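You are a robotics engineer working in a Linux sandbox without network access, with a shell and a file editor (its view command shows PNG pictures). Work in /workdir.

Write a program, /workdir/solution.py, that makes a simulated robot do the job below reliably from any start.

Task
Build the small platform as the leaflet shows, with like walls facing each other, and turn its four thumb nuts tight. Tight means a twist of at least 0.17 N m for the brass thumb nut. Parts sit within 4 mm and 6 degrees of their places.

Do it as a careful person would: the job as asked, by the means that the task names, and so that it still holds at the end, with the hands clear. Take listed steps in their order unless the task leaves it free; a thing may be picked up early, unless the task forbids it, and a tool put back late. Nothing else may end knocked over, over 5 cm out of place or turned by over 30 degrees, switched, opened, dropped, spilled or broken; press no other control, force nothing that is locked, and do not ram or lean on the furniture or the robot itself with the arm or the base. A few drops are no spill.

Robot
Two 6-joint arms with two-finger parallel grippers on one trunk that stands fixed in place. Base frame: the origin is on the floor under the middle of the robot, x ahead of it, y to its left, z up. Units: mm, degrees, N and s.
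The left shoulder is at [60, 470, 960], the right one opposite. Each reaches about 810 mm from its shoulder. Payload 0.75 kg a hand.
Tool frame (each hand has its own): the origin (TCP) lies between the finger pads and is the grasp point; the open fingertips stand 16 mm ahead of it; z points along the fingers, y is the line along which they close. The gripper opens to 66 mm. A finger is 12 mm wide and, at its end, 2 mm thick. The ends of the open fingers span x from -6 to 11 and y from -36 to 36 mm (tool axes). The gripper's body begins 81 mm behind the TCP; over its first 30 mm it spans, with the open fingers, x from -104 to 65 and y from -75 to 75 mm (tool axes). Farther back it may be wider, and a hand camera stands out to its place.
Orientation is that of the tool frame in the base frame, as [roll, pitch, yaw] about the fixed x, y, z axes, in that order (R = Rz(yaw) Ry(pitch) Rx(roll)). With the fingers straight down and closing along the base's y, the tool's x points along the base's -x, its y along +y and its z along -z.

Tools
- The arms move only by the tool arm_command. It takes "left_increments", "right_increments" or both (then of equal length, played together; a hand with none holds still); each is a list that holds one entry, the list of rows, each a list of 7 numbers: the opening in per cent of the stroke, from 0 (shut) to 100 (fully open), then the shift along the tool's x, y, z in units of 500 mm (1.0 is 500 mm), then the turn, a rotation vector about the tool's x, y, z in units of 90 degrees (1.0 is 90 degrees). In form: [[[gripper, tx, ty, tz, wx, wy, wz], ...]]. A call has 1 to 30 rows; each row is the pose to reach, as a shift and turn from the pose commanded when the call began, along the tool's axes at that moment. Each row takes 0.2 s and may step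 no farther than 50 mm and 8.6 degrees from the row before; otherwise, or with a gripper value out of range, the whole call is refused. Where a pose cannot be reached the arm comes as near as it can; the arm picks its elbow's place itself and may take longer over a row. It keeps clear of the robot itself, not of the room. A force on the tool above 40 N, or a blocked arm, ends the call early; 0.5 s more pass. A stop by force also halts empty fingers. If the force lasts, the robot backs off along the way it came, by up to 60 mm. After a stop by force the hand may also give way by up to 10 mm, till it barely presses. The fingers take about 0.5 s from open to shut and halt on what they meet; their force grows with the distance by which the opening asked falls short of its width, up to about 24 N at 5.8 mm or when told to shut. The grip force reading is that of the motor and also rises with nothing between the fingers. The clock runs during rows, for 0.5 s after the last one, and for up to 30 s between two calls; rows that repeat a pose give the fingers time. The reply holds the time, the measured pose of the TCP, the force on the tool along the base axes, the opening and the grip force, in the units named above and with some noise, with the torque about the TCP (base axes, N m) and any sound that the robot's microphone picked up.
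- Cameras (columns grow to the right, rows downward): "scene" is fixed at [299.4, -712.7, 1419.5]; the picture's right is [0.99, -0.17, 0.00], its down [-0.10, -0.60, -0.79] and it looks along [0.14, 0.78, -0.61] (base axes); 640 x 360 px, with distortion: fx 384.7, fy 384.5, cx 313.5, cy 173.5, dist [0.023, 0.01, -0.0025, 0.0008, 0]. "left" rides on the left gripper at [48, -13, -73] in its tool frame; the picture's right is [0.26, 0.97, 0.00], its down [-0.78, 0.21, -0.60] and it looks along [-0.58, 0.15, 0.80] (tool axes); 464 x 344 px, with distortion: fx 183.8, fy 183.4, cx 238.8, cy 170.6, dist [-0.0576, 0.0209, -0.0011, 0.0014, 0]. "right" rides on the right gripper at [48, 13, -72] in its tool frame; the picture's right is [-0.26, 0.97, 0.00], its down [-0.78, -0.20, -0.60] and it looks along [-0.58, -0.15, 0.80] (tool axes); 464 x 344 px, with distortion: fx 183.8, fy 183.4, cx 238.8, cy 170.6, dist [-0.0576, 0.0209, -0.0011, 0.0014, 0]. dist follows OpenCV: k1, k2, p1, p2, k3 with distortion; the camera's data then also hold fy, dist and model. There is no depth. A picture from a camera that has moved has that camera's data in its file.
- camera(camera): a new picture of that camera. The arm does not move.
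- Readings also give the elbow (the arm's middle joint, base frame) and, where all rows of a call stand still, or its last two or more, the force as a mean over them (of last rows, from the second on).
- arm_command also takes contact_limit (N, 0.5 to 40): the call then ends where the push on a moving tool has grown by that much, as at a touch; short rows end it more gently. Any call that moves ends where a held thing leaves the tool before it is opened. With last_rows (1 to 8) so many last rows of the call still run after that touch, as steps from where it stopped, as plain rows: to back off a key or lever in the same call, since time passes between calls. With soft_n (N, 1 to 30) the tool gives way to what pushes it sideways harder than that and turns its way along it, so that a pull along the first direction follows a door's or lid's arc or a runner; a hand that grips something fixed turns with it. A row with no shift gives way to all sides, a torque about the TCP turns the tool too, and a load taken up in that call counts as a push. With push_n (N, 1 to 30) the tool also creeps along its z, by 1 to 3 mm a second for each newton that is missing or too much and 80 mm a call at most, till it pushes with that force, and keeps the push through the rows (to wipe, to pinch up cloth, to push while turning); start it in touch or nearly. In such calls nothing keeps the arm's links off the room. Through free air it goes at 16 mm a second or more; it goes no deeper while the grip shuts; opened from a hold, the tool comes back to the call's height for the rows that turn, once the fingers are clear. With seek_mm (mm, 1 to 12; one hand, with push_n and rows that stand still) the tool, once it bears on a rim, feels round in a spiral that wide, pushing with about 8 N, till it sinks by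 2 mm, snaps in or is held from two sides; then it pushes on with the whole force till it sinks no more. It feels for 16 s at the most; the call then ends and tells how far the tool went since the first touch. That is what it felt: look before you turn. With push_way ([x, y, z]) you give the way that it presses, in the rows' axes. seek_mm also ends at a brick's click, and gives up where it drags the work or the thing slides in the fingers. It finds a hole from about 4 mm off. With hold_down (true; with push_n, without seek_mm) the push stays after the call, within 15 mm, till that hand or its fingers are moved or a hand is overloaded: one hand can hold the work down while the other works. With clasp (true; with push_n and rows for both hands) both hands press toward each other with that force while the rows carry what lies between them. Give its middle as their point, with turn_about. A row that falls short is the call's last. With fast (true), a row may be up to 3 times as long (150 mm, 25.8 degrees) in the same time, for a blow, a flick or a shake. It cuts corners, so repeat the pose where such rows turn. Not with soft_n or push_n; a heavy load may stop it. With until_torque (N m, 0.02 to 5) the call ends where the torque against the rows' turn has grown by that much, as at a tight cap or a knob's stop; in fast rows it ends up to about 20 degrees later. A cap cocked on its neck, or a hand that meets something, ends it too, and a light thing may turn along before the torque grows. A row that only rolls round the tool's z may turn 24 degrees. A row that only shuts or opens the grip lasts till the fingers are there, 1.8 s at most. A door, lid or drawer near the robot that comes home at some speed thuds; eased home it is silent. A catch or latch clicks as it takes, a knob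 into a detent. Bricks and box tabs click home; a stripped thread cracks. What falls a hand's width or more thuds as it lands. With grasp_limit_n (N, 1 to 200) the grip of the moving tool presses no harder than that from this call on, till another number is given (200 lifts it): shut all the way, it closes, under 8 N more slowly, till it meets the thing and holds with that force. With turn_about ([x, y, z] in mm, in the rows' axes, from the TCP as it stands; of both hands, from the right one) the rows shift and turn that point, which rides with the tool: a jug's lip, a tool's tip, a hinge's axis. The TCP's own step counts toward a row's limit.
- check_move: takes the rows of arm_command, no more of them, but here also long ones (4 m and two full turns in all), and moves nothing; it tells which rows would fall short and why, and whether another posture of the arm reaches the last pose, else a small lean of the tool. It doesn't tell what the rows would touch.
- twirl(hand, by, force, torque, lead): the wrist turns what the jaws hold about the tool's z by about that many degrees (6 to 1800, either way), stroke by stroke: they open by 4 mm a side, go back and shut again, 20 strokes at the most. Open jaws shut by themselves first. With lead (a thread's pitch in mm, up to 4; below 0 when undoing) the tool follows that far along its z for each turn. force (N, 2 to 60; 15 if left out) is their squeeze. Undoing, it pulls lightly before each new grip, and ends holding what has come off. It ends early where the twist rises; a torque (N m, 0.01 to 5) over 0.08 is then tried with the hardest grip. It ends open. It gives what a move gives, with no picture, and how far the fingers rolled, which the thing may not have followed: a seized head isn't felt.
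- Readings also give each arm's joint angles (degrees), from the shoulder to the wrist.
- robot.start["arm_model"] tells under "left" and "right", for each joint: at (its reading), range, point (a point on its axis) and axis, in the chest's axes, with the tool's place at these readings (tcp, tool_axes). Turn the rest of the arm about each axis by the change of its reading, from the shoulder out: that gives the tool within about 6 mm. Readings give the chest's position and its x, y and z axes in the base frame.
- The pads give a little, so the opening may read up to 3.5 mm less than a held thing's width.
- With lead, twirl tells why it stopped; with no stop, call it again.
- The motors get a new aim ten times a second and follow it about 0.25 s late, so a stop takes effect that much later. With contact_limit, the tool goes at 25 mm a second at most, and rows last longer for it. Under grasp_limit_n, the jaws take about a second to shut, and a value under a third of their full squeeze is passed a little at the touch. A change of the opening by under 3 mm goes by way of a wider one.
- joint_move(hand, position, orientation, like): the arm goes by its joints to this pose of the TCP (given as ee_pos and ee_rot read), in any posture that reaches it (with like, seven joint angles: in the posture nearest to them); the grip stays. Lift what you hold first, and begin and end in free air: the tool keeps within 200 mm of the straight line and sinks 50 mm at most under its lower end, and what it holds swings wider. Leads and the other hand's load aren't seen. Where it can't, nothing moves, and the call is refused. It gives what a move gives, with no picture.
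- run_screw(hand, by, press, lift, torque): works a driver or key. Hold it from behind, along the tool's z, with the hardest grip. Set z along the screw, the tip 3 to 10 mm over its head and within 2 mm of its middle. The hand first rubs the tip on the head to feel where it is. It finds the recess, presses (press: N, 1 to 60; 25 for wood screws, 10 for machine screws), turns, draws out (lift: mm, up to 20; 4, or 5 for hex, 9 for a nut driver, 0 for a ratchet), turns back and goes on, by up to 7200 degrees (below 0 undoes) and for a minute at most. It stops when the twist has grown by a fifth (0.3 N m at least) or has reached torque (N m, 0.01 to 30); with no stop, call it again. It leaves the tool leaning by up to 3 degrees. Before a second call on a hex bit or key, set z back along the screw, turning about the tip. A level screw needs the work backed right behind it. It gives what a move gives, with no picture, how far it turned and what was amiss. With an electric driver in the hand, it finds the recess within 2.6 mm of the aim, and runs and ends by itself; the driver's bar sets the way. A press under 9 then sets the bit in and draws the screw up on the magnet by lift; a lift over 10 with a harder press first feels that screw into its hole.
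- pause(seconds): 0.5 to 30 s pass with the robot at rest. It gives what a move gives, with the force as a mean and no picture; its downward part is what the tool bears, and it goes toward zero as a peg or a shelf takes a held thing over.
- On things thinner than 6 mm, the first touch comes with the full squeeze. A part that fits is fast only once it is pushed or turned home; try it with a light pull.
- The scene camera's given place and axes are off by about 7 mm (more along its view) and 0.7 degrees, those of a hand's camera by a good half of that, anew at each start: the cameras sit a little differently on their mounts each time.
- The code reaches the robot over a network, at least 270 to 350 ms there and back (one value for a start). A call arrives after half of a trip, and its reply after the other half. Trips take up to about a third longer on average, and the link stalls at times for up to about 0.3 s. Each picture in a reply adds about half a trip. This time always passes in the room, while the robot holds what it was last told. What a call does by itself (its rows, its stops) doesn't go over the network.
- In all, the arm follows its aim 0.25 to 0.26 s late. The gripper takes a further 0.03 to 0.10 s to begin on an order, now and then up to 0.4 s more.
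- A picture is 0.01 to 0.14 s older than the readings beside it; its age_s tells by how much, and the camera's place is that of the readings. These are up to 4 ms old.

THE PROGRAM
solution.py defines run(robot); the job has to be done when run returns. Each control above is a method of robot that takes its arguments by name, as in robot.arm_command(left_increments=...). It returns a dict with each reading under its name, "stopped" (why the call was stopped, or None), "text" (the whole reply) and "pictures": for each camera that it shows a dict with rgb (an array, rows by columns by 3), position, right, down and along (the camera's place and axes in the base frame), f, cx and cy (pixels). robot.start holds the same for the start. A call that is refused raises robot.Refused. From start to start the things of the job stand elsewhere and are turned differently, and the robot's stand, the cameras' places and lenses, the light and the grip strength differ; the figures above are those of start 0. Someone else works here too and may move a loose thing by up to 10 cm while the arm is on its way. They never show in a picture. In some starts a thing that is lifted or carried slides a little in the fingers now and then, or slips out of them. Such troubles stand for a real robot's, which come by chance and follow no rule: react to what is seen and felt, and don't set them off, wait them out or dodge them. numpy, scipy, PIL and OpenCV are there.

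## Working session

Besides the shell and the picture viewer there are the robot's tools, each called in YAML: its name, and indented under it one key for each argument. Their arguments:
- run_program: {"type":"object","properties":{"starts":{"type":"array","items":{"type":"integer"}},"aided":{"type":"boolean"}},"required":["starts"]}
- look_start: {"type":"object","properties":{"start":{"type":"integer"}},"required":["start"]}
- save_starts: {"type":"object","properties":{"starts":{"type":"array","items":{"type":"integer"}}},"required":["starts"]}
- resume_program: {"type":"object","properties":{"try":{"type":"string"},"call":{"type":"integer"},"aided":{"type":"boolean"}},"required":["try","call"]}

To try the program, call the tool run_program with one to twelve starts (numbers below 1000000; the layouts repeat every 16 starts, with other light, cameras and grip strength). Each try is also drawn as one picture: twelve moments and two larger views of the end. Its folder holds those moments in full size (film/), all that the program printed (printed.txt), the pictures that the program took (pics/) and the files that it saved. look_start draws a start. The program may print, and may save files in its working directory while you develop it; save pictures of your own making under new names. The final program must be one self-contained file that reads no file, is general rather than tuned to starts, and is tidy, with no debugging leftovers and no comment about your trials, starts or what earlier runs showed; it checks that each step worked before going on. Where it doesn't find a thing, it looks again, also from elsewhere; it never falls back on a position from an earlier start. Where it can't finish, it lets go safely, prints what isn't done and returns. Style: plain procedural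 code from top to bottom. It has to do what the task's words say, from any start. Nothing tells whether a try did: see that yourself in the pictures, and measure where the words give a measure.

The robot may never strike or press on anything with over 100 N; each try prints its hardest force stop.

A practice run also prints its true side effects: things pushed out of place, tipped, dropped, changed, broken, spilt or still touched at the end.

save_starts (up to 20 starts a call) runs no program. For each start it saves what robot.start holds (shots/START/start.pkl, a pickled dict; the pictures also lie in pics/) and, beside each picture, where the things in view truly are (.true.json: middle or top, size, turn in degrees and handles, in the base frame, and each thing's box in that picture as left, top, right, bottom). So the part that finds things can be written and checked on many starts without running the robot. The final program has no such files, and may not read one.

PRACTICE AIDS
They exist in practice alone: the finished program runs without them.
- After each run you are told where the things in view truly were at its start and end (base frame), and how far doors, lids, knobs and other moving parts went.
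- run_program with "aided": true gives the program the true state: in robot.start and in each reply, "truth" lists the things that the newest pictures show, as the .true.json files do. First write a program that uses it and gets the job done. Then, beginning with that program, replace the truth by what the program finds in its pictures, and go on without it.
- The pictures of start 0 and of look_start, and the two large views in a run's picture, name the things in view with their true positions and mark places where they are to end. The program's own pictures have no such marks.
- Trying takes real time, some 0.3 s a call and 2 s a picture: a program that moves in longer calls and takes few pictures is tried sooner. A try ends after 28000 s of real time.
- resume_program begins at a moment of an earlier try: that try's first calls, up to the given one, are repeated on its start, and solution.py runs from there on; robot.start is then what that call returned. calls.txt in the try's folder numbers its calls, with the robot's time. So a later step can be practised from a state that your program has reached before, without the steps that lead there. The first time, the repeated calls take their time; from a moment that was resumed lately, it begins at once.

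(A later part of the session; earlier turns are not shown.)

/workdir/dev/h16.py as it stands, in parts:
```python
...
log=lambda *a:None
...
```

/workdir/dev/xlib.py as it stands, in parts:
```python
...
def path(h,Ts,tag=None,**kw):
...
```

```bash
cd /workdir && cat > dev/k5.py <<'E'
import glob,os,cv2,numpy as np,sys
ims=[]
for run in sys.argv[2:]:
    ps=sorted((p for p in glob.glob(f'runs/{run}/pics/*.png') if '/000_' not in p and 'scene' not in p),key=lambda p:int(os.path.basename(p).split('_')[0]))
    red=[]
    for p in ps:
        im=cv2.imread(p)[::4,::4].astype(float)+4; red.append(np.mean(np.log(im[...,2]/im[...,1])>.9))
    red=np.array(red); k=[i for i in range(len(red)-3) if (red[i+1:i+4]>.15).all()][0]
    for j in (-16,-13,-11,-9,-7,-6,-5,-4):
        im=cv2.imread(ps[k+j]); im=np.uint8(255*(im/255.)**.6)[:260,70:410].copy(); cv2.putText(im,run[-3:]+' '+os.path.basename(ps[k+j])[:-4],(5,20),0,.6,(0,255,255),2); ims.append(im)
rows=[np.hstack(ims[i:i+4]) for i in range(0,len(ims),4)]
cv2.imwrite('v/'+sys.argv[1]+'.png',np.vstack(rows))
E
python3 dev/k5.py walls049b 049_start140 049_start203; for d in runs/048_start* runs/049_start*; do [ -d $d ] && { echo "== $d"; cat $d/printed.txt; }; done
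```

```text
== runs/048_start125
Done. Twist on the nuts, N m: 0.29, 0.31, 0.33, 0.33
== runs/048_start126
Done. Twist on the nuts, N m: 0.34, 0.33, 0.33, 0.32
== runs/048_start127
Setback: the left arm was stopped: stopped in row 17 (left hand): the held thing left the tool; the commanded pose is now the measured one.
Setback: no nut is to be had for the next step.
Done. Twist on the nuts, N m: 0.26, 0.24, 0.23, 0.24
== runs/048_start128
Setback: the nut is not where it was.
Done. Twist on the nuts, N m: 0.28, 0.26, 0.28, 0.30
== runs/048_start129
Done. Twist on the nuts, N m: 0.22, 0.24, 0.23, 0.22
== runs/048_start130
Setback: the right arm was stopped: stopped in row 15 (right hand): the held thing left the tool; the commanded pose is now the measured one.
Done. Twist on the nuts, N m: 0.25, 0.27, 0.28, 0.28
== runs/048_start131
Setback: something is in the left hand's way.
Done. Twist on the nuts, N m: 0.29, 0.30, 0.30, 0.29
== runs/048_start132
Setback: the nut is not in the fingers.
Done. Twist on the nuts, N m: 0.24, 0.30, 0.29, 0.29
== runs/048_start133
Setback: the right arm was stopped: stopped in row 8 (right hand): the held thing left the tool; the commanded pose is now the measured one.
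Setback: the left arm was stopped: stopped in row 14 (left hand): the held thing left the tool; the commanded pose is now the measured one.
Done. Twist on the nuts, N m: 0.29, 0.33, 0.32, 0.29
== runs/048_start134
Done. Twist on the nuts, N m: 0.30, 0.27, 0.29, 0.31
== runs/048_start135
Done. Twist on the nuts, N m: 0.32, 0.31, 0.31, 0.32
== runs/048_start136
Setback: the right arm was stopped: stopped in row 11 (right hand): the held thing left the tool; the commanded pose is now the measured one.
Setback: the panel does not go in.
Done. Twist on the nuts, N m: 0.30, 0.36, 0.34, 0.36
== runs/049_start137
Setback: the nut is not where it was.
Setback: the right arm was stopped: stopped in row 7 (right hand): the held thing left the tool; the commanded pose is now the measured one.
Done. Twist on the nuts, N m: 0.30, 0.31, 0.34, 0.32
== runs/049_start138
Done. Twist on the nuts, N m: 0.23, 0.22, 0.23, 0.24
== runs/049_start139
Setback: the nut is not in the fingers.
Setback: the nut is not in the fingers.
Done. Twist on the nuts, N m: 0.24, 0.25, 0.26, 0.28
== runs/049_start140
Setback: the right arm was stopped: stopped in row 10 (right hand): the held thing left the tool; the commanded pose is now the measured one.
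Setback: the left arm was stopped: stopped in row 19 (left hand): the held thing left the tool; the commanded pose is now the measured one.
Done. Twist on the nuts, N m: 0.33, 0.27, 0.30, 0.27
== runs/049_start201
Done. Twist on the nuts, N m: 0.26, 0.24, 0.30, 0.26
== runs/049_start202
Setback: the right arm was stopped: stopped in row 7 (right hand): the held thing left the tool; the commanded pose is now the measured one.
Done. Twist on the nuts, N m: 0.22, 0.27, 0.23, 0.23
== runs/049_start203
Setback: the left arm was stopped: stopped in row 19 (left hand): the held thing left the tool; the commanded pose is now the measured one.
Setback: the left arm was stopped: stopped in row 14 (left hand): the held thing left the tool; the commanded pose is now the measured one.
Setback: something is in the left hand's way.
Setback: something is in the left hand's way.
Setback: the left arm was stopped: stopped in row 9 (left hand): the held thing left the tool; the commanded pose is now the measured one.
Setback: the right arm was stopped: stopped in row 8 (right hand): the held thing left the tool; the commanded pose is now the measured one.
Setback: the left arm was stopped: stopped in row 13 (left hand): the held thing left the tool; the commanded pose is now the measured one.
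Done. Twist on the nuts, N m: 0.23, 0.27, 0.26, 0.33
== runs/049_start204
Done. Twist on the nuts, N m: 0.31, 0.38, 0.36, 0.37
== runs/049_start205
Setback: the nut is not in the fingers.
Done. Twist on the nuts, N m: 0.30, 0.33, 0.31, 0.34
== runs/049_start206
Setback: the right arm was stopped: stopped in row 13 (right hand): the held thing left the tool; the commanded pose is now the measured one.
Setback: the right arm was stopped: stopped in row 7 (right hand): the held thing left the tool; the commanded pose is now the measured one.
Done. Twist on the nuts, N m: 0.26, 0.24, 0.24, 0.28
== runs/049_start208
Done. Twist on the nuts, N m: 0.30, 0.31, 0.27, 0.28
== runs/049_start211
Setback: the right arm was stopped: stopped in row 8 (right hand): the held thing left the tool; the commanded pose is now the measured one.
Done. Twist on the nuts, N m: 0.31, 0.33, 0.31, 0.32
```

View /workdir/v/walls049b.png

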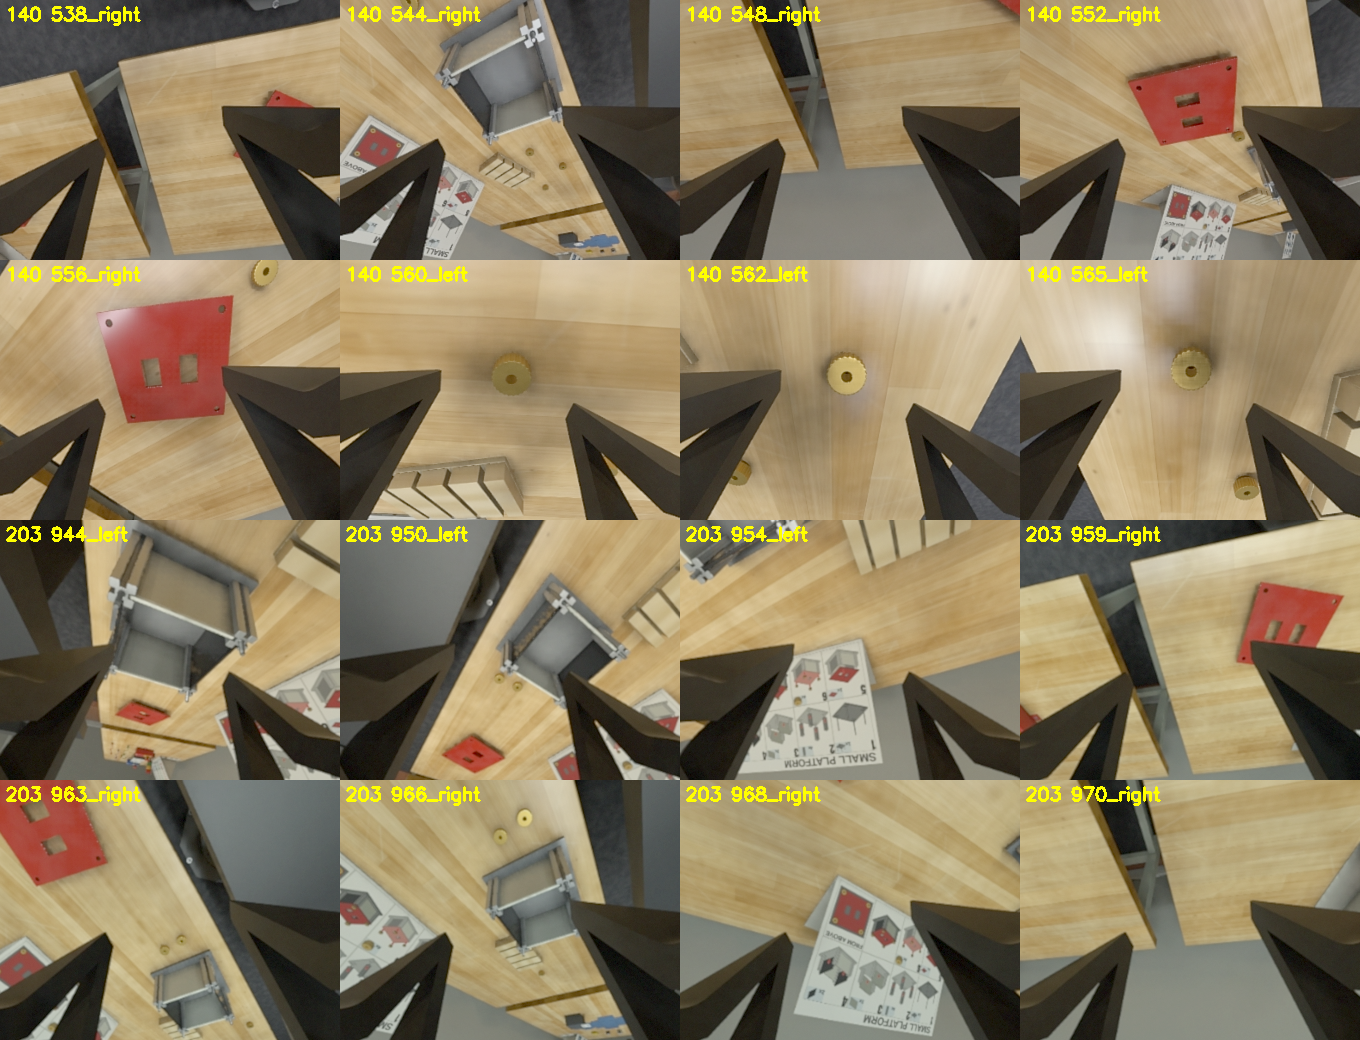

